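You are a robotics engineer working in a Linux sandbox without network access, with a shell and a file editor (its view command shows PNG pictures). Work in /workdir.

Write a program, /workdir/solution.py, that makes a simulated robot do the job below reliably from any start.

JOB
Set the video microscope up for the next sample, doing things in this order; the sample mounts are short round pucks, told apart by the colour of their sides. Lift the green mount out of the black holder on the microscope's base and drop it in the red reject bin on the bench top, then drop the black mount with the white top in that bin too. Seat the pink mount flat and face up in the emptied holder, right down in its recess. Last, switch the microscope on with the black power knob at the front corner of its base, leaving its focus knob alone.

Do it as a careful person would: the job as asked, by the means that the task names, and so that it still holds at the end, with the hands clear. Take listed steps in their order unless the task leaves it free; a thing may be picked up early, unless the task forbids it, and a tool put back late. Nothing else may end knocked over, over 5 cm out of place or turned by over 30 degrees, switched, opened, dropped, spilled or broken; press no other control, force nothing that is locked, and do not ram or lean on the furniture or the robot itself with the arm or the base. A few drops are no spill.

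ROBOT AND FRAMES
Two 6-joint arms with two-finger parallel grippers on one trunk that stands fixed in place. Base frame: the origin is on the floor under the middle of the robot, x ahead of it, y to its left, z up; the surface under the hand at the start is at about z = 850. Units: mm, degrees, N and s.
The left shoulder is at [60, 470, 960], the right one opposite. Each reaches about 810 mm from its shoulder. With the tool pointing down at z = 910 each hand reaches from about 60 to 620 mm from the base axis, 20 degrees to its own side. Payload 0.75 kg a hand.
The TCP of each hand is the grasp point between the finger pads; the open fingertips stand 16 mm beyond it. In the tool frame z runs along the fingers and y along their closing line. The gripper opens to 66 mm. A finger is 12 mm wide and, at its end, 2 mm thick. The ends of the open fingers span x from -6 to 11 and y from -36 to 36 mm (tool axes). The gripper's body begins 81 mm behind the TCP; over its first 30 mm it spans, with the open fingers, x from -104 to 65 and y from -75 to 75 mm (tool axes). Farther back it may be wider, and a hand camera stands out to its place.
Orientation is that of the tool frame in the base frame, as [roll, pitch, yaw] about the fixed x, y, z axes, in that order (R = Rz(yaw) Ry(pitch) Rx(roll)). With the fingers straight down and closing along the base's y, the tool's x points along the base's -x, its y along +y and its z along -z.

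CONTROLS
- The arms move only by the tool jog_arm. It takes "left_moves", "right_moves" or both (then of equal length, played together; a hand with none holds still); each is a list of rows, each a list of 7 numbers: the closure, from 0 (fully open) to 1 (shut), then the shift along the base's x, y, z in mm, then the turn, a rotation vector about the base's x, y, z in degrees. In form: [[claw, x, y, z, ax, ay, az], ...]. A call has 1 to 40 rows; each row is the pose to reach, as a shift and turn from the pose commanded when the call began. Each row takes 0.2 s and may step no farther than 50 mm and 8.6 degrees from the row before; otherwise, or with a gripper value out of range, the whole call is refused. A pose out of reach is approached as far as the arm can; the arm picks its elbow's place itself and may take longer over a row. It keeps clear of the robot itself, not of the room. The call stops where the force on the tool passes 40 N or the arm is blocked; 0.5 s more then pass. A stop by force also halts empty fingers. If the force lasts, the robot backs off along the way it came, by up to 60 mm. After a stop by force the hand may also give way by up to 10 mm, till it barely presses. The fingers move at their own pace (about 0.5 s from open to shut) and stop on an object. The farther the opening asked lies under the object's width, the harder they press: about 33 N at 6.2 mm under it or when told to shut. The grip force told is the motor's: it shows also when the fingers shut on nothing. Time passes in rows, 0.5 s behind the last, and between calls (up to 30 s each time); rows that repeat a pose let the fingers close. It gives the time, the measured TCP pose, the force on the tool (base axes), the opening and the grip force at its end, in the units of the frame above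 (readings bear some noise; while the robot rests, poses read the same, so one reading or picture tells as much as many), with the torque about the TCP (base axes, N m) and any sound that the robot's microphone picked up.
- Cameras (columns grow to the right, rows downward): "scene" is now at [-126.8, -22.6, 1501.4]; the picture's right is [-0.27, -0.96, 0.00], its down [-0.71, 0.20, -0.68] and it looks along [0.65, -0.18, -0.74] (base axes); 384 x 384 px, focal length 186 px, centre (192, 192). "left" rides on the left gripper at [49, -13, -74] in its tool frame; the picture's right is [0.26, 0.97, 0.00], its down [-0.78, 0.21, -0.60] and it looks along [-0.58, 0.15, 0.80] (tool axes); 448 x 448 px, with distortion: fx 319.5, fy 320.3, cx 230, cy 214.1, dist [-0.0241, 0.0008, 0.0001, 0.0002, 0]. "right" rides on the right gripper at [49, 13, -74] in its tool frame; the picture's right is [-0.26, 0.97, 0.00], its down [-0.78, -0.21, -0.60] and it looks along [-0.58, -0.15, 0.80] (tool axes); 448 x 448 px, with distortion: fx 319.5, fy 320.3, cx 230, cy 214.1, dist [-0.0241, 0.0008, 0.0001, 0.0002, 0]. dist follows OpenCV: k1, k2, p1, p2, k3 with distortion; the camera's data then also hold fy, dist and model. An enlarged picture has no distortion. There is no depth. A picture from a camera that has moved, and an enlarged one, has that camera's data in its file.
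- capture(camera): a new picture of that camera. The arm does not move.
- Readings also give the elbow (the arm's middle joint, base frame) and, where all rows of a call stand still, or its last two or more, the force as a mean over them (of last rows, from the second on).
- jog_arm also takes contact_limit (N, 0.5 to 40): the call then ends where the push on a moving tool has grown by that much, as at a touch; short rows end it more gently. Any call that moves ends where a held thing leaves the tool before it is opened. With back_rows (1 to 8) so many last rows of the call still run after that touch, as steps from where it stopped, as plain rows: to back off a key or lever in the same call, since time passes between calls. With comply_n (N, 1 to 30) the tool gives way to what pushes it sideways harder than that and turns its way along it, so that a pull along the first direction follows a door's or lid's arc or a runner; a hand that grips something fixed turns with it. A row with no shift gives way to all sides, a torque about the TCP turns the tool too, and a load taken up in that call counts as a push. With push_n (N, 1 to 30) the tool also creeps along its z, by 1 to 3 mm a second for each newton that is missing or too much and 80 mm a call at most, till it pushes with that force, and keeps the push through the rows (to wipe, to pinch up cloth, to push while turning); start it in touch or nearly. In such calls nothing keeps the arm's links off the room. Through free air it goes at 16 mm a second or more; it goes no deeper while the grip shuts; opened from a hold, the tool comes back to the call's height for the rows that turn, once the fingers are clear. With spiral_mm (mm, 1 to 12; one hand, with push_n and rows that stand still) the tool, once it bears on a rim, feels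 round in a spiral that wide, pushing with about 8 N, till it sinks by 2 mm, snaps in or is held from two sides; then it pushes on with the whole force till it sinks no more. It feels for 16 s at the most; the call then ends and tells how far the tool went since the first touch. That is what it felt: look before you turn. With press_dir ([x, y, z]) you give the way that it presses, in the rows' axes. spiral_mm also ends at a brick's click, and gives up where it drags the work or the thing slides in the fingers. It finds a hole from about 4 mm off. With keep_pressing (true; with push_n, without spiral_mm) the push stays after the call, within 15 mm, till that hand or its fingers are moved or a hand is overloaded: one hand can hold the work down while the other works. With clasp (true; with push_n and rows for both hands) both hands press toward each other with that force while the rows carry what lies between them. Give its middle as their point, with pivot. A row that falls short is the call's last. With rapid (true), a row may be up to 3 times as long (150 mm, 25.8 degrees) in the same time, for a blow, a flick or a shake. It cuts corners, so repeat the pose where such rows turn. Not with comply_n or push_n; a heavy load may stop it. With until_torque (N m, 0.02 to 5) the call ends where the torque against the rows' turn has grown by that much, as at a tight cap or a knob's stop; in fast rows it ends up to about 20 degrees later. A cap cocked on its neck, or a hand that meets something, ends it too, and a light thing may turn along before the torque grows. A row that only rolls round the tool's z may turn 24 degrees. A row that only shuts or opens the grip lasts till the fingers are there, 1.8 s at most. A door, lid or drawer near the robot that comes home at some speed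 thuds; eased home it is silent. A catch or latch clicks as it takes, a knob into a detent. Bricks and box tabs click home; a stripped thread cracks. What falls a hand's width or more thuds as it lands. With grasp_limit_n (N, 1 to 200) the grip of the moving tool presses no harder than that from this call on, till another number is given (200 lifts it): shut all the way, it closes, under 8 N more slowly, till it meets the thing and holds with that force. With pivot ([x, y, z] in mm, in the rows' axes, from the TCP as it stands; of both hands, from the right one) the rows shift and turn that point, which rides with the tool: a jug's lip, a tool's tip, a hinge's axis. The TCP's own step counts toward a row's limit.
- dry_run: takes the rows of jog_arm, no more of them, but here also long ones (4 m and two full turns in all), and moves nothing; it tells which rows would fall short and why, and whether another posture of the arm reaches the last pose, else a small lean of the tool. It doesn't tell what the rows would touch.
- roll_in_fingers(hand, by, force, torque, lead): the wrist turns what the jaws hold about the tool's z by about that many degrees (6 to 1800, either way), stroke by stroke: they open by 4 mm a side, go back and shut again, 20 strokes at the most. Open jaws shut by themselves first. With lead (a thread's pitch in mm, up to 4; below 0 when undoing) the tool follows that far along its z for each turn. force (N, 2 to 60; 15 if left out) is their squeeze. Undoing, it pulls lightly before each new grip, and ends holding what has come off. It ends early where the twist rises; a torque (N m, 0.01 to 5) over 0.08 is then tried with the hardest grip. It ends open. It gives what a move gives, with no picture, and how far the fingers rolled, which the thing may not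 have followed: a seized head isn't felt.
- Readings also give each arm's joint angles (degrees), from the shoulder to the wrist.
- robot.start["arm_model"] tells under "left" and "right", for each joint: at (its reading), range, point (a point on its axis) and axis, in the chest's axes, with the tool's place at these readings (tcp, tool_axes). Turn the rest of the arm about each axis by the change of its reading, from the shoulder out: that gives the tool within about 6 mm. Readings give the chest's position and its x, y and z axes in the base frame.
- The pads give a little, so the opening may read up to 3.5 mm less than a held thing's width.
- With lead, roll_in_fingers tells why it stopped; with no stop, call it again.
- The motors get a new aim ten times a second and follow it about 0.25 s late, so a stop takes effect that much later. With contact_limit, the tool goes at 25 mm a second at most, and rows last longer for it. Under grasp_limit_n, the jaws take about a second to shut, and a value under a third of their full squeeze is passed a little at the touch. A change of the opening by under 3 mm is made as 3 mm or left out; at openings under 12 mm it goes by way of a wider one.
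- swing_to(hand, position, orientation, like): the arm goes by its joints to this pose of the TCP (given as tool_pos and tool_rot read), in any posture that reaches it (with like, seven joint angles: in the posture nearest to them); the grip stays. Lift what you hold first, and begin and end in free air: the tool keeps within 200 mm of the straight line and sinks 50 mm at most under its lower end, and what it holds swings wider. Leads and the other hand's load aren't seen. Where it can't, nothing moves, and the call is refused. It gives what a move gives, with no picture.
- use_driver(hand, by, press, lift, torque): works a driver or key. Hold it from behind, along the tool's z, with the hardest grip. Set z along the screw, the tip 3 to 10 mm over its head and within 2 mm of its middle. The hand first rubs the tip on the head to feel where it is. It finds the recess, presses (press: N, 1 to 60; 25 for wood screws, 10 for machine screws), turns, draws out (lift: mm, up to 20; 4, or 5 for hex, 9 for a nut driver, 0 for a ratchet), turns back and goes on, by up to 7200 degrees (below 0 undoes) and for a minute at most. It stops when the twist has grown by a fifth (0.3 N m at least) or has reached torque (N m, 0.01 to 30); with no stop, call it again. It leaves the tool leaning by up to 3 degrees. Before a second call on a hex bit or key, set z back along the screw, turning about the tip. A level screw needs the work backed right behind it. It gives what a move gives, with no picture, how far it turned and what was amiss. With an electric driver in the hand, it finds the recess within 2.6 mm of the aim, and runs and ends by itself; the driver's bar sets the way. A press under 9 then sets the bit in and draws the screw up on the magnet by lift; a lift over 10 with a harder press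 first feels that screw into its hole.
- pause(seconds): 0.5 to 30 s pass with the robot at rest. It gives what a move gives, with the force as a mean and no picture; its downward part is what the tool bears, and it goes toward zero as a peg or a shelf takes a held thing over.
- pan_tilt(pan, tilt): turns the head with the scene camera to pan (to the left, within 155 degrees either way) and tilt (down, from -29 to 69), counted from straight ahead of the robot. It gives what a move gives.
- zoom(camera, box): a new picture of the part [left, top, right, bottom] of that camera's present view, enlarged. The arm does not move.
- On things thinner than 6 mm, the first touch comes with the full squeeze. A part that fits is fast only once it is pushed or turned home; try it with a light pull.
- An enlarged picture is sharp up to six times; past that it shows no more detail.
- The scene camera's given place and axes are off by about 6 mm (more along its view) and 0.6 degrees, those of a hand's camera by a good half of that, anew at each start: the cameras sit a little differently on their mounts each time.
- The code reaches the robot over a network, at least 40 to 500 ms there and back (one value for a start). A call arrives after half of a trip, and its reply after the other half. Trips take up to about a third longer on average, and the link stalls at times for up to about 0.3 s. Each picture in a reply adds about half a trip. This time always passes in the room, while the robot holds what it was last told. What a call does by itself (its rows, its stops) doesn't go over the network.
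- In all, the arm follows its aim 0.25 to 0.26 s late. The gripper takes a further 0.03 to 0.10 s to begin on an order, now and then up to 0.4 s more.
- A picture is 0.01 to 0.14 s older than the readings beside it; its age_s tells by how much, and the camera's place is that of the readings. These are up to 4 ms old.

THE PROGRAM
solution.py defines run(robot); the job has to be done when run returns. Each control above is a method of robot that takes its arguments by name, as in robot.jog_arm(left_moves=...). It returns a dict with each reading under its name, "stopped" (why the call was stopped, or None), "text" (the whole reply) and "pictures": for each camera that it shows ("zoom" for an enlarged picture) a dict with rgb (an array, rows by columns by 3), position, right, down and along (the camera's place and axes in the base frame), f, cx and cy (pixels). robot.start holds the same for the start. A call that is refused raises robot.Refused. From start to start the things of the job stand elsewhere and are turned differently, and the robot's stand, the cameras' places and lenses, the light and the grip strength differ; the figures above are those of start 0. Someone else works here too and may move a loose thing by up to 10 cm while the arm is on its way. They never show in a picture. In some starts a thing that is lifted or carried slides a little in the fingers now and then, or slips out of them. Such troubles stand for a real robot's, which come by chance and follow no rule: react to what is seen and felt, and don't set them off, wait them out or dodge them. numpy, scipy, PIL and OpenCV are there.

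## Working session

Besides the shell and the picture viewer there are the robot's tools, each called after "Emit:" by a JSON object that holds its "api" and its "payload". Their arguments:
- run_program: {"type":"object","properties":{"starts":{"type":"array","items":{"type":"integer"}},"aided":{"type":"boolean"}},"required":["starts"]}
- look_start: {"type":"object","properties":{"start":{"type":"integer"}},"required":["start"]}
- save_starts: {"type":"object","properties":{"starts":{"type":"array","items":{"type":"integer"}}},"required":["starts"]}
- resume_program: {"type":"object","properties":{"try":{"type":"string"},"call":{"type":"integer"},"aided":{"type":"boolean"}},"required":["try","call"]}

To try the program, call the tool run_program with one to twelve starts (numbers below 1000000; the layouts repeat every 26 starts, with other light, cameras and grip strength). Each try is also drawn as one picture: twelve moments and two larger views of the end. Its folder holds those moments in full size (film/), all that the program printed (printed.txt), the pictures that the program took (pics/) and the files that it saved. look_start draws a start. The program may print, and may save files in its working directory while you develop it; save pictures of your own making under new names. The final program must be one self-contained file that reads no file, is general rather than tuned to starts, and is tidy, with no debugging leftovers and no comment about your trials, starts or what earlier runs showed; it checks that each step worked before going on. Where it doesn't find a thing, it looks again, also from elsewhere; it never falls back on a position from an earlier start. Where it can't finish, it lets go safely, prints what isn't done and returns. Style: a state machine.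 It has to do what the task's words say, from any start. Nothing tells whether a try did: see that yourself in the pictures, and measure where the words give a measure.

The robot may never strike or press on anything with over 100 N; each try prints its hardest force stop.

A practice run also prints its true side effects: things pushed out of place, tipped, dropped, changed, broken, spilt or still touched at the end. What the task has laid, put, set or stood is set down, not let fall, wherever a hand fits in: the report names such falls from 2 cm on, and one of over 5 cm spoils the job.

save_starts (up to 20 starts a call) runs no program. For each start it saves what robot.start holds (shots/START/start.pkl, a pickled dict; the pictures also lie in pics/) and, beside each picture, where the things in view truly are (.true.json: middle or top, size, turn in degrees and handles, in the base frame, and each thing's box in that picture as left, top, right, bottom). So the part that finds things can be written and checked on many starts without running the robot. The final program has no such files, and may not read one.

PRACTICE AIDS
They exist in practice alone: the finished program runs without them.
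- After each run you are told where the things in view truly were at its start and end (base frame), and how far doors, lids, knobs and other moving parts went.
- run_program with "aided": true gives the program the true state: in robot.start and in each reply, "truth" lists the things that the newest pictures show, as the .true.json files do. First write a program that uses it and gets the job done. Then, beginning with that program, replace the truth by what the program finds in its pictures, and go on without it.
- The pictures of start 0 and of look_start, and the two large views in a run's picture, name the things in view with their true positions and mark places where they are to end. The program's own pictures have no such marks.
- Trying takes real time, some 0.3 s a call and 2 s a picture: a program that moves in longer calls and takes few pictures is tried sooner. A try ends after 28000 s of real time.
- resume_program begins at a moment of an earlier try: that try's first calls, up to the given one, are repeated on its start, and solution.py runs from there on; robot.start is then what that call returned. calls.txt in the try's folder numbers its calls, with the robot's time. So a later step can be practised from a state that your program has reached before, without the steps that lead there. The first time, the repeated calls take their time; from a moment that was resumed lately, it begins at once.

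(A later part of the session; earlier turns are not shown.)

View /workdir/dev/m.png

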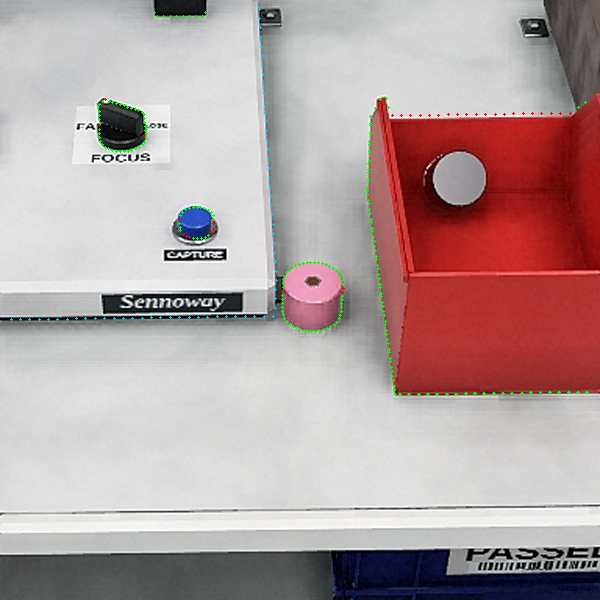

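```bash
cd /workdir/dev; wc -l src/*; cat src/60_plan.py
```

```text
    8 src/00_head.py
  156 src/10_geom.py
  133 src/20_models.py
  296 src/30_vision.py
  252 src/40_arm.py
  323 src/50_bench.py
  333 src/60_plan.py
  389 src/70_job.py
 1890 total
# ------------------------------------------------------------------------------------------
# Planning: tool poses that the arms reach well, and ways to them that touch nothing
# ------------------------------------------------------------------------------------------

GRIP_POINT = np.array([2.5, 0.0, 6.0])      # where a mount's axis lies between the pads (tool frame)
WIDE, HOLDING = 58.0, 37.0                  # openings of the fingers
HOVER, LIFT = 90.0, 14.0                    # how far from a grip the hand waits, and first lifts
SLANT = 60                                  # the tool's tilt with which the hand fits under the lens
MOST_STRETCH = 582.0
LEAST_GAP, TRAVEL_GAP = 5.0, 24.0
OVER_BIN = BIN_HEIGHT + 55                  # how high the middle of a mount is carried over the bin
KNOB_OPENING, KNOB_OVERTURN = 30.0, 6.0
EASY_SOLIDS = ("base", "holder")            # like the bench top, these may be passed more closely


def tool_axes(azimuth, tilt):
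    """The tool leaning by tilt from straight down, its fingers pointing toward azimuth."""
    return rot_z(azimuth) @ rot_y(180 - tilt)


def backed(at, distance):
    return shifted(at, -distance * at[:3, 2])


def lifted(at, height):
    return shifted(at, height * UP)


def grip_pose(mount, azimuth, tilt):
    if mount.lying:
        point = mount.place + 4 * mount.axis
    else:
        point = mount.place + (2.5 + 4 * abs(tilt) / SLANT) * UP
    axes = tool_axes(azimuth, tilt)
    return pose(point - axes @ GRIP_POINT, axes)


def put_pose(held, foot, azimuth, face):
    """The tool pose that brings the held mount down to foot, its face turned to face."""
    axis = held.axis
    closing = np.array([0.0, 1.0, 0.0]) - axis[1] * axis
    closing /= norm(closing)
    across = rot_z(azimuth)[:, 1]
    axes = np.column_stack([face, across, np.cross(face, across)]) @ np.array([axis, closing, np.cross(axis, closing)])
    return pose(foot + held.posed(pose(axes=axes) @ held.at).depth * UP - axes @ held.place, axes)


class Option:
    """One way to do something with an arm: what it costs, the tool's pose, and how that was made."""

    def __init__(self, arm, at, cost=0.0, **details):
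        self.arm, self.at, self.cost = arm, at, cost
        self.__dict__.update(details)


def cheapest(options):
    return min(filter(None, options), key=lambda option: option.cost, default=None)


class Planner:
    def __init__(self, bench, arms):
        self.bench, self.arms = bench, arms
        self.hand_shapes = {}

    # Room and reach

    def gap(self, arm, joints, opening, held=None, but=None):
        """How near the arm comes to anything, up to 40 mm."""
        key = arm.side, round(opening / 4)
        if key not in self.hand_shapes:
            self.hand_shapes[key] = hand_points(4 * key[1], arm.camera)
        at = arm.true_pose(joints)
        elbow, wrist, _ = arm.links(joints + arm.error[:6])
        forearm = np.linspace(elbow, wrist, 9)[:, None] + 32 * np.vstack([np.eye(3), -np.eye(3)])
        points = [apply(at, self.hand_shapes[key]), forearm.reshape(-1, 3)]
        if held:
            points.append(apply(at, held.corners[::3]))
        points = np.vstack(points)
        least = min(40.0, points[:, 2].min() - BENCH_Z + 4)
        for body in filter(None, self.bench.bodies(but) + [self.bench.neighbours]):
            local = body.local(points)
            low, high = local.min(axis=0), local.max(axis=0)
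            for solid in body.solids:
                if max((solid.low - high).max(), (low - solid.high).max()) < least:
                    near = local[np.all((local > solid.low - 40) & (local < solid.high + 40), axis=1)]
                    if len(near):
                        least = min(least, solid.distance(near).min() + 4 * (solid.name in EASY_SOLIDS))
        return least

    def strain(self, arm, at):
        """How awkward a pose is for the arm; None if it is too much so."""
        joints = arm.joints_for(at)
        stretch = np.inf if joints is None else arm.stretch(arm.forward(joints))
        if stretch > MOST_STRETCH or joints[4] < 20:
            return None
        return (max(stretch - 520, 0) ** 2 / 900 + max(260 - stretch, 0) / 20 + max(42 - joints[4], 0) ** 2 / 80
                + max(joints[4] - 105, 0) / 5 + (joints[3] / 70) ** 2 + (joints[5] / 90) ** 2)

    def best(self, options, checks, but=None, least=LEAST_GAP):
        """The option with the least cost, counting strain and nearness at all its checks, each a
        (pose, opening, held mount or None); None if there is no fit one."""
        ranked = []
        for option in options:
            strain = self.strain(option.arm, option.at)
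            if strain is not None:
                ranked.append((option.cost + strain, option))
        chosen, chosen_cost = None, np.inf
        for bound, option in sorted(ranked, key=lambda pair: pair[0]):
            if bound >= chosen_cost:
                break
            worst_strain, gap = 0.0, np.inf
            for at, opening, held in checks(option):
                strain = self.strain(option.arm, at)
                if strain is not None:
                    gap = min(gap, self.gap(option.arm, option.arm.joints_for(at), opening, held, but))
                if strain is None or gap < least:
                    break
                worst_strain = max(worst_strain, strain)
            else:
                cost = option.cost + worst_strain + max(16 - gap, 0) ** 2 / 16
                if cost < chosen_cost:
                    chosen, chosen_cost = option, cost
        if chosen:
            chosen.cost = chosen_cost
        return chosen

    @staticmethod
    def approach(option):
        """The checks for taking or leaving a mount."""
        raised = lifted(option.at, LIFT)
        return ([(backed(option.at, distance), option.opening, None) for distance in (0, 25, 55, HOVER)]
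                + [(backed(raised, distance), HOLDING, None) for distance in (0, 45, HOVER)])

    # Choices

    def viewpoint(self, arm, point, tilt, distance):
        """A pose well clear of everything from which the hand camera sees the point."""
        options = []
        for aside, short in product(range(-36, 37, 12), range(0, 400, 40)):
            azimuth = bearing(point - arm.shoulder) + aside
            axes = tool_axes(azimuth, tilt)
            place = point - short * rot_z(azimuth)[:, 0] - axes @ (-0.3 * distance, 0, distance)
            options.append(Option(arm, pose(place, axes), short / 40 + (aside / 40) ** 2))
        return self.best(options, lambda option: [(option.at, arm.opening, arm.held)], least=38)

    def bin_viewpoint(self, arm, points):
        """A pose from which the hand camera sees most of those points in the bin."""
        bin_, options = self.bench.bin, []
        radial = bearing(bin_.place - arm.shoulder)
        forward, across, _ = rot_z(radial).T
        for aside, lean, short, height in product(range(-90, 91, 45), range(-30, 46, 15),
                                                  range(0, 181, 60), (210, 270, 330)):
            axes = turn(-lean * across) @ tool_axes(radial + aside, 0)
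            at = pose(bin_.place - short * forward + height * UP - axes @ arm.camera[:3, 3], axes)
            if self.strain(arm, at) is not None:
                seen = arm.posed_view(arm.first_view, at).visible(points, [bin_], 3.0)
                options.append(Option(arm, at, 40 * np.mean(~seen)))
        return self.best(options, lambda option: [(option.at, arm.opening, None)], least=38)

    def grip(self, arm, mount, tilts, azimuths=None, openings=(WIDE, 48)):
        radial = bearing(mount.place - arm.shoulder)
        if azimuths is None and mount.lying:
            azimuths = bearing(mount.axis) + np.array([0, 180])
        elif azimuths is None:
            azimuths = radial + np.r_[np.arange(-48, 49, 8), np.arange(60, 121, 15), -np.arange(60, 121, 15)]
        options = [Option(arm, grip_pose(mount, azimuth, tilt), abs(tilt - 15) / 40 + (WIDE - opening) / 5,
                          azimuth=azimuth, tilt=tilt, opening=opening)
                   for azimuth, tilt, opening in product(azimuths, tilts, openings)]
        return self.best(options, self.approach, self.bench.mounts.get(mount.colour))

    def put(self, arm, held, foot, face_up=True, azimuths=None):
        """How to set the held mount down: face up, face down, or (None) as it best can on its side."""
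        if azimuths is None:
            azimuths = bearing(foot - arm.shoulder) + np.r_[np.arange(-48, 49, 6), -90, -70, 70, 90]
        options = []
        for azimuth, lean, opening in product(azimuths, (0, -4, 4, -8, 8), (WIDE, 48)):
            forward, across, _ = rot_z(azimuth).T
            options += [Option(arm, put_pose(held, foot, azimuth, turn(lean * across) @ face),
                               (WIDE - opening) / 5 + abs(lean), azimuth=azimuth, opening=opening)
                        for face in {True: [UP], False: [-UP], None: [forward, -forward]}[face_up]]
        return self.best(options, self.approach, self.bench.mounts.get(held.colour))

    def drop(self, arm, held):
        """Where to let go in or over the bin."""
        options = []
        radial = bearing(self.bench.bin.place - arm.shoulder)
        axes = [tool_axes(radial + azimuth, tilt) for azimuth, tilt in
                [*product(range(-90, 91, 30), (0,)), *product((-40, -20, 0, 20, 40), (20, 40, 55, 70))]]
        for x, y, height in product((-60, -35, -10, 15, 40), (-26, 0, 26), (62, 90, 115, 140)):
            place = apply(self.bench.bin.at, (x, y, height))
            cost = height / 30 + ((x + 10) / 50) ** 2 + (y / 24) ** 2
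            cost += sum(max(48 - norm(other[:2] - (x, y)), 0) / 8 for other in self.bench.pile)
            poses = [pose(place - turned @ held.place, turned) for turned in axes]
            options += [Option(arm, at, cost, height=height) for at in poses if arm.stretch(at) < MOST_STRETCH + 20]

        def checks(option):
            heights = np.linspace(0, OVER_BIN - option.height, 3)
            return [(lifted(option.at, height), 50, held) for height in heights]

        return self.best(options, checks, self.bench.mounts.get(held.colour), least=11)

    def knob_turn(self, arm):
        """The tool's poses from gripping the power knob's bar to past its on mark."""
        knob, scope = self.bench.knob, self.bench.scope
        start, end = wrapped(knob.yaw - scope.yaw), KNOB_ON - KNOB_OVERTURN
        angles = np.linspace(start, end, 13)
        point, radial = knob.place + (BAR_TOP - 4.5) * UP, bearing(knob.place - arm.shoulder)
        options = []
        for lean, toward, along, flip in product((0, 10, 18, 26, 34), (-24, -12, 0, 12, 24), (1.0, 0.5, 0.0), (0, 180)):
            poses, sideways = [], 0.0
            for angle in angles:
                direction = radial + toward + along * (angle - (KNOB_OFF + KNOB_ON) / 2)
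                leaning = turn(-lean * rot_z(direction)[:, 1])
                fingers = leaning @ -UP
                closing = rot_z(scope.yaw + angle + flip)[:, 1]
                closing = closing - UP * (closing @ fingers) / fingers[2]
                closing /= norm(closing)
                axes = np.column_stack([np.cross(closing, fingers), closing, fingers])
                poses.append(pose(point - axes @ (3.0, 0, 10.0), axes))
                sideways = max(sideways, abs(closing[2]))
            path = [arm.joints_for(at) for at in poses]
            if is_smooth(path):
                options.append(Option(arm, poses[0], lean / 30 + 10 * sideways + (1 - along), poses=poses))

        def checks(option):
            return ([(at, KNOB_OPENING, None) for at in option.poses[::3]]
                    + [(lifted(option.poses[k], height), KNOB_OPENING, None) for k in (0, -1) for height in (25, 50)])

        return self.best(options, checks, knob)

    # Routes: which arm takes a mount how, and whether it has to be set down on the way

    def direct(self, arm, mount, goal):
        """The grip from which the arm can bring the mount to its goal, or None."""
        if goal == "holder":
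            grip = self.grip(arm, mount, (SLANT,)) if mount.axis[2] > 0.9 else None
        else:
            grip = self.grip(arm, mount, self.tilts_for(mount))
        if not grip:
            return None
        held = mount.posed(inverse(grip.at) @ mount.at)
        onward = self.seat(arm, held) if goal == "holder" else self.drop(arm, held)
        if not onward:
            return None
        grip.cost += onward.cost
        grip.goal = goal
        return grip

    def seat(self, arm, held, azimuths=None):
        return self.put(arm, held, self.bench.spot(0, 0, RECESS_FLOOR), azimuths=azimuths)

    def tilts_for(self, mount):
        if self.bench.in_holder(mount.place):
            return (SLANT - 5, SLANT, SLANT + 5)
        return (-15, 0, 15, 30, 45, SLANT) if mount.lying else (0, 15, 30, 45, SLANT)

    def relay(self, mount, goal, spots):
        """The best grip from which the mount can be set down at one of the spots, so that some arm
        can take it on from there. A mount for the holder is turned toward face up on the way."""
        if goal != "holder" or mount.axis[2] > 0.9:
            face_up, tilts = None if mount.lying else bool(mount.axis[2] > 0), self.tilts_for(mount)
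        else:
            face_up, tilts = True if mount.lying else None, (-40, -30, 50, SLANT)
        rest = {True: np.eye(3), False: rot_y(180), None: rot_y(90)}[face_up]
        grips = [grip for arm in self.arms for tilt in tilts if (grip := self.grip(arm, mount, (tilt,)))]
        routes = []
        for spot in spots:
            ways = []
            for grip in grips:
                put = self.put(grip.arm, mount.posed(inverse(grip.at) @ mount.at), spot, face_up)
                if put:
                    ways.append(Option(grip.arm, grip.at, grip.cost + put.cost, azimuth=grip.azimuth, tilt=grip.tilt,
                                       opening=grip.opening, goal="bench", spot=spot, face_up=face_up))
            way = cheapest(ways)
            if way and goal == "holder" and not face_up:
                routes.append(way)
            elif way:
                there = mount.posed(pose(spot, rest))
                there.at = lifted(there.at, there.depth)
                onward = cheapest(self.direct(arm, there, goal) for arm in self.arms)
                if onward:
                    way.cost += onward.cost
                    routes.append(way)
            if len(routes) >= 4:
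                break
        return cheapest(routes)

    # Ways

    def way(self, arm, goal):
        """Legs of joint angles from where the arm is to the goal, as low as is safe; None if none."""
        start, end = arm.at, arm.joints_for(goal)
        if end is None:
            return None
        gap = partial(self.gap, arm, opening=arm.opening, held=arm.held)
        ends = [(start[:3, 3], gap(arm.joints)), (goal[:3, 3], gap(end))]

        def leg(a, b, straight):
            if straight:
                path = arm.line(a, b)
            else:
                first, last = arm.joints if a is start else arm.joints_for(a), arm.joints_for(b)
                if first is None or last is None:
                    return None
                path = list(np.linspace(first, last, int(np.abs(last - first).max() / 1.5) + 2)[1:])
            for joints in path or []:
                place = arm.true_pose(joints)[:3, 3]
                needed = min(TRAVEL_GAP, *(there - 1.5 + 0.2 * norm(place - point) for point, there in ends))
                if gap(joints) < needed or (straight and joints[4] < 18):
                    return None
            return path

        def legs(*poses):
            found = []
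            for a, b in zip(poses, poses[1:]):
                if norm(step_between(a, b)) > 0.5:
                    found.append(leg(a, b, True) or leg(a, b, False))
                    if found[-1] is None:
                        return None
            return found

        def raised(at, z, drawn):
            inward = -drawn * rot_z(bearing(at[:3, 3] - arm.shoulder))[:, 0]
            return shifted(at, inward + UP * max(z - at[2, 3], 0))

        if (found := legs(start, goal)) is not None:
            return found
        lowest = min(start[2, 3], goal[2, 3])
        for rise, drawn in product((25, 50, 80, 120, 170, 230), (0, 50, 110)):
            if found := legs(start, raised(start, lowest + rise, drawn), raised(goal, lowest + rise, drawn), goal):
                return found
        return None
```

```bash
cd /workdir/dev; cat src/70_job.py
```

```text
# ------------------------------------------------------------------------------------------
# The job
# ------------------------------------------------------------------------------------------

STEPS = (("green", "bin", "the green mount is not in the reject bin"),
         ("black", "bin", "the black mount is not in the reject bin"),
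         ("pink", "holder", "the pink mount is not seated in the holder"),
         (None, "knob", "the microscope is not switched on"))
MOST_TROUBLES, MOST_PLANS = 8, 16       # for one step
DIRECT_COST = 17.0                      # above this, setting a mount down on the way is weighed too


class State(Enum):
    SURVEY = auto()
    CALIBRATE = auto()
    LOOK = auto()
    PLAN = auto()
    PICK = auto()
    CARRY = auto()
    DROP = auto()
    CHECK_BIN = auto()
    SET_DOWN = auto()
    SEAT = auto()
    SWITCH_ON = auto()
    RECOVER = auto()
    FINISH = auto()
    GIVE_UP = auto()
    END = auto()


class Job:
    def __init__(self, robot):
        self.robot = robot
        self.arms = [Arm(robot, side) for side in ("left", "right")]
        self.bench = Bench(robot, self.arms)
        self.planner = Planner(self.bench, self.arms)
        self.step = self.troubles = self.plans = 0
        self.route = None
        self.dropped = False        # whether the present step's mount has been let go in the bin

    @property
    def colour(self):
        return STEPS[self.step][0]

    @property
    def goal(self):
        return STEPS[self.step][1]

    def run(self):
        state = State.SURVEY
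        while state is not State.END:
            try:
                state = getattr(self, state.name.lower())()
            except (Trouble, self.robot.Refused) as trouble:
                print(f"{state.name}: {trouble}")
                self.troubles += 1
                state = State.RECOVER if self.troubles < MOST_TROUBLES else State.GIVE_UP

    def step_done(self):
        self.step += 1
        self.troubles = self.plans = 0
        self.dropped = False
        return State.LOOK if self.step < len(STEPS) else State.FINISH

    # Moves that several states share

    def travel(self, arm, goal):
        legs = self.planner.way(arm, goal)
        if legs is None:
            raise Trouble(f"no clear way for the {arm.side} arm")
        for leg in legs:
            arm.run(leg, 22.0 if arm.held else 36.0)

    def park(self, but=None):
        for arm in self.arms:
            place = pose((290, -560 * arm.sign, 1180), tool_axes(-20 * arm.sign, 0))
            if arm is not but and norm(arm.at[:3, 3] - place[:3, 3]) > 50:
                self.travel(arm, place)

    def view_from(self, option):
        self.park(but=option.arm)
        self.travel(option.arm, option.at)
        return self.bench.look(option.arm)

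    def view_of(self, point, arms, tilt, distance):
        """The picture of the point from the hand that is best placed for it; None if none is."""
        option = cheapest(self.planner.viewpoint(arm, point, tilt, distance) for arm in arms)
        return option and self.view_from(option)

    def free_spots(self):
        """Bare places on the bench before the microscope, the most handy first."""
        bench = self.bench
        view = bench.scene_view(bench.spot(-220, -60), 300)
        spots = [bench.spot(x, y) for y in (-100, -40, -160, 20, -220, 80, -280) for x in (-250, -200)]
        return [spot for spot in spots if bench.is_bare(view, spot, 42) and not bench.in_bin(spot, 55)
                and all(norm((other.place - spot)[:2]) > 70 for other in bench.mounts.values())]

    def lower(self, arm, replan, tolerance):
        """Brings the held mount down to rest, looking on the way, and lets go of it; False if there is no
        room. replan gives the put for the mount as it now lies in the fingers, at the given azimuths."""
        put = replan(None)
        if put is None:
            return False
        self.travel(arm, backed(lifted(put.at, LIFT), HOVER))
        way_in, feelers = [(35, LIFT), (0, LIFT - 2)], [0.0, -2.5, 2.5]
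        lowered, slack = False, 0.0
        while feelers:
            self.bench.look(arm)
            put = replan([put.azimuth]) or replan(put.azimuth + np.array([-10, -5, 5, 10]))
            if put is None:
                return False
            goal = shifted(put.at, feelers[0] * rot_z(put.azimuth)[:, 0])
            miss = goal[:3, 3] - arm.at[:3, 3]
            if way_in:
                distance, height = way_in.pop(0)
                arm.go(backed(lifted(goal, height), distance), 8.0, 2.0)
            elif lowered and miss[2] > -3:
                break
            elif lowered:       # it has come to rest on the holder's rim
                arm.go(lifted(arm.at, 6), 4.0, tries=1)
                lowered, slack, feelers = False, 0.0, feelers[1:]
            elif norm(miss[:2]) < tolerance + slack:
                arm.go(lifted(goal, -1.5), 3.0, tries=1)
                lowered = True
            else:
                arm.go(lifted(goal, 10), 4.0, tolerance, tries=1)
                slack += 0.3 * tolerance
        else:
            raise Trouble(f"the {arm.held.colour} mount does not go down")
        self.let_go(arm, put.opening)
        return True

    def let_go(self, arm, opening):
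        if arm.held:
            self.bench.mounts[arm.held.colour] = arm.held.posed(arm.at @ arm.held.at)
        arm.held = None
        arm.set_opening(opening)

    # States

    def survey(self):
        self.park()
        if not self.bench.find_microscope():
            raise Trouble("the microscope with the green mount is not to be seen")
        self.bench.scan(("black", "pink", "blue"))
        return State.CALIBRATE

    def calibrate(self):
        """Each hand looks at the microscope from a few poses, to learn how its readings are off."""
        for arm in self.arms:
            if not arm.calibrated:
                arm.set_opening(FULL_OPENING)
                views = [self.view_of(self.bench.spot(*point), [arm], tilt, distance) for point, tilt, distance
                         in (((-110, -30, 35), 8, 230), ((-30, -30, 50), 30, 200), ((20, -10, 100), 54, 220))]
                arm.calibrated = sum(view.anchored for view in views if view) >= 2
                if not arm.calibrated:
                    raise Trouble(f"the {arm.side} hand's camera does not make out the microscope")
        return State.LOOK

    def look(self):
        """Finds where the things of the present step are now, from ever more places if need be."""
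        bench, colour = self.bench, self.colour
        self.park()
        if colour is None:
            pink = bench.notice_mount(bench.scene_view(bench.spot(0, 0, HOLDER_TOP), 150), "pink")
            if pink is None or bench.in_holder(pink.place):     # the lens may hide the holder
                return State.SWITCH_ON
            self.step -= 1
            raise Trouble("the pink mount is no longer in the holder")
        if bench.bin:
            bench.notice_bin(bench.scene_view(bench.bin.place + 40 * UP, 230))
        last = bench.mounts.get(colour)
        if not (last and bench.notice_mount(bench.scene_view(last.place, 150), colour)):
            bench.scan([colour])
        for x, y in SEARCH_SPOTS:
            if colour in bench.mounts and bench.bin:
                break
            if view := self.view_of(bench.spot(x, y), self.arms, 0, 250):
                if not bench.bin:
                    bench.notice_bin(view)
                bench.notice_mount(view, colour)
        if not bench.bin:
            raise Trouble("the red bin is not to be seen")
        return State.PLAN if colour in bench.mounts else State.CHECK_BIN if self.goal == "bin" else State.RECOVER

    def plan(self):
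        mount = self.bench.mounts[self.colour]
        if self.goal == "bin" and self.bench.in_bin(mount.place):
            return State.CHECK_BIN
        self.plans += 1
        if self.plans > MOST_PLANS:
            return State.GIVE_UP
        self.route = cheapest(self.planner.direct(arm, mount, self.goal) for arm in self.arms)
        if self.route is None or self.route.cost > DIRECT_COST:
            relay = self.planner.relay(mount, self.goal, self.free_spots())
            self.route = cheapest([self.route, relay])
        if self.route is None:
            raise Trouble(f"no arm finds room to take the {self.colour} mount")
        return State.PICK

    def pick(self):
        arm, grip, colour = self.route.arm, self.route, self.colour
        self.park(but=arm)
        arm.set_opening(grip.opening)
        self.travel(arm, backed(grip.at, HOVER))
        distance = HOVER
        for _ in range(8):
            mount = self.bench.look_for(arm, colour, around=distance == HOVER)
            if mount is None:
                self.bench.mounts.pop(colour)
                raise Trouble(f"the {colour} mount is no longer there")
            turned = (bearing(mount.axis) - grip.azimuth + 90) % 180 - 90
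            azimuths = grip.azimuth + np.array([turned] if mount.lying else [0, -6, 6])
            fresh = (self.planner.grip(arm, mount, (grip.tilt,), azimuths[:1], (grip.opening,))
                     or self.planner.grip(arm, mount, (grip.tilt,), azimuths, (grip.opening,)))
            if fresh is None or norm(step_between(fresh.at, grip.at)) > 25:
                arm.go(backed(arm.at, HOVER - distance), 20.0, tries=1)
                return State.PLAN
            grip = fresh
            miss = apply(inverse(backed(grip.at, distance)), arm.at[:3, 3])
            if distance == 0 and norm(miss) < 3:
                break
            if norm(miss[:2]) < 3 + distance / 10:
                distance = 30.0 if distance == HOVER else 0.0
            arm.go(backed(grip.at, distance), 12.0, 2.0)
        else:
            raise Trouble(f"the hand does not come to rest round the {colour} mount")
        arm.set_opening(0)
        if abs(arm.opening - HOLDING) > 4.5:
            raise Trouble(f"the fingers did not close on the {colour} mount")
        arm.held = mount.posed(inverse(arm.at) @ mount.at)
        arm.held.at[1, 3] = 0.0
        del self.bench.mounts[colour]
        raised = lifted(arm.at, LIFT)
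        arm.go(raised, 6.0)
        arm.go(backed(raised, HOVER if grip.tilt > 40 else 20), 14.0, tries=1)
        return State.CARRY

    def carry(self):
        """Makes sure of the mount in the fingers, and sends it on."""
        arm = self.route.arm
        if self.bench.look(arm).held_score < 0.4:
            print(f"the hand camera does not show the {self.colour} mount well; the fingers feel it")
        return {"bin": State.DROP, "holder": State.SEAT, "bench": State.SET_DOWN}[self.route.goal]

    def drop(self):
        arm, bench = self.route.arm, self.bench
        for _ in range(4):
            drop, planned_for = self.planner.drop(arm, arm.held), bench.bin.at
            if drop is None:
                return State.SET_DOWN
            above = lifted(drop.at, OVER_BIN - drop.height)
            self.travel(arm, above)
            view = bench.look(arm)
            seen = bench.notice_bin(bench.scene_view(bench.bin.place, 260))
            if not seen and view.likeness(bench.bin, [bench.scope])[0] < 0.75:
                self.park()
                bench.scan([])
            elif norm(step_between(planned_for, bench.bin.at)) < 8:
                break
        else:
            raise Trouble("the bin is not found at one place")
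        arm.go(drop.at, 14.0)
        arm.held, self.dropped = None, True
        arm.set_opening(50)
        arm.go(above, 20.0, tries=1)
        return State.CHECK_BIN

    def check_bin(self):
        """Looks for the mount in the bin, each time from where most of what is unseen shows."""
        bench, colour = self.bench, self.colour
        unseen = bench.bin_floor(12)
        for _ in range(3):
            option = cheapest(self.planner.bin_viewpoint(arm, unseen) for arm in self.arms)
            if option is None:
                break
            view = self.view_from(option)
            if bench.notice_in_bin(view, colour):
                bench.mounts.pop(colour, None)
                return self.step_done()
            unseen = unseen[~view.visible(unseen, [bench.bin], 3.0)]
            if len(unseen) < 12:
                break
        if self.dropped:
            self.park()
            bench.scan([colour])
            if colour not in bench.mounts or bench.in_bin(bench.mounts[colour].place):
                print(f"The {colour} mount was let go in the bin and lies nowhere else, though it is not seen there.")
                bench.mounts.pop(colour, None)
                return self.step_done()
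            self.dropped = False
        raise Trouble(f"the {colour} mount is not to be seen in the bin")

    def set_down(self):
        arm = self.route.arm
        held = arm.held.posed(arm.at @ arm.held.at)
        places = [(self.route.face_up, self.route.spot)] if self.route.goal == "bench" else []
        for face_up, spot in places + list(product((bool(held.axis[2] > 0), None), self.free_spots())):
            if self.lower(arm, lambda azimuths: self.planner.put(arm, arm.held, spot, face_up, azimuths), 3.0):
                arm.go(backed(arm.at, HOVER), 14.0, tries=1)
                if self.bench.look_for(arm, self.colour) is None:
                    raise Trouble(f"the {self.colour} mount is not where it was set down")
                return State.PLAN
        raise Trouble(f"no place to set the {self.colour} mount down")

    def seat(self):
        arm, bench = self.route.arm, self.bench
        if not self.lower(arm, lambda azimuths: self.planner.seat(arm, arm.held, azimuths), 1.0):
            arm.go(backed(arm.at, 50), 14.0, tries=1)
            return State.SET_DOWN
        arm.go(backed(arm.at, 35), 8.0, tries=1)
        seated = bench.is_seated(bench.look(arm), self.colour)
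        arm.go(backed(arm.at, HOVER - 35), 14.0, tries=1)
        if not (seated or bench.is_seated(bench.look(arm), self.colour)):
            raise Trouble(f"the {self.colour} mount does not sit flat in the recess")
        return self.step_done()

    def switch_on(self):
        bench = self.bench
        turning = cheapest(self.planner.knob_turn(arm) for arm in self.arms)
        if turning is None:
            raise Trouble("no arm finds room to turn the power knob")
        arm = turning.arm
        arm.set_opening(KNOB_OPENING)
        self.travel(arm, lifted(turning.at, 50))
        planned_for = bench.knob.yaw
        bench.notice_knob(bench.look(arm))
        if abs(wrapped(bench.knob.yaw - planned_for)) > 14:
            raise Trouble("the power knob stands at another angle than was thought")
        for _ in range(3):
            arm.go(lifted(turning.at, 20), 6.0, tries=1)
            bench.look(arm)
            if norm((turning.at - arm.at)[:2, 3]) < 1.5:
                break
        arm.go(turning.at, 5.0, 4.0, tries=2)
        path = [arm.joints_for(at) for at in turning.poses]
        if not is_smooth([arm.joints, *path]):
            raise Trouble(f"the {arm.side} wrist cannot make the turn")
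        arm.set_opening(0)
        if not 3 < arm.opening < 19:
            raise Trouble("the fingers did not close on the power knob's bar")
        arm.follow(path, 14.0)      # the knob's stop may end the turn
        arm.set_opening(KNOB_OPENING)
        arm.go(lifted(arm.at, 50), 10.0, 10.0)
        angle = bench.notice_knob(bench.look(arm))
        if angle is None:
            self.park()
            angle = bench.notice_knob(bench.scene_view(bench.knob.place, 60))
        if angle is None or abs(angle - KNOB_ON) > 10:
            raise Trouble("the power knob does not point at its on mark")
        return self.step_done()

    def recover(self):
        for arm in self.arms:
            arm.rest()
            if arm.held and arm.opening > MOUNT_HEIGHT - 6:
                arm.go(lifted(backed(arm.at, 20), 5), 10.0, tries=1)
                return State.CARRY if self.troubles % 3 else State.SET_DOWN
            self.withdraw(arm)
        if self.bench.scope is None:
            return State.SURVEY
        return State.LOOK if all(arm.calibrated for arm in self.arms) else State.CALIBRATE

    def withdraw(self, arm):
        """Opens the fingers and draws them back from whatever they are near."""
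        arm.held = None
        arm.set_opening(max(arm.opening, 48))
        if self.planner.gap(arm, arm.joints, arm.opening) < TRAVEL_GAP:
            arm.go(backed(arm.at, 60), 12.0, tries=1)

    def finish(self):
        self.park()
        print("The job is done.")
        return State.END

    def give_up(self):
        """Sets down what is held and clears the hands, each as far as it can still be done."""
        actions = [self.set_down] if any(arm.held for arm in self.arms) else []
        for action in actions + [partial(self.withdraw, arm) for arm in self.arms] + [self.park]:
            try:
                action()
            except (Trouble, self.robot.Refused) as trouble:
                print(f"GIVE_UP: {trouble}")
        print("Not done: " + "; ".join(step[2] for step in STEPS[self.step:]) + ".")
        return State.END


def run(robot):
    Job(robot).run()
```

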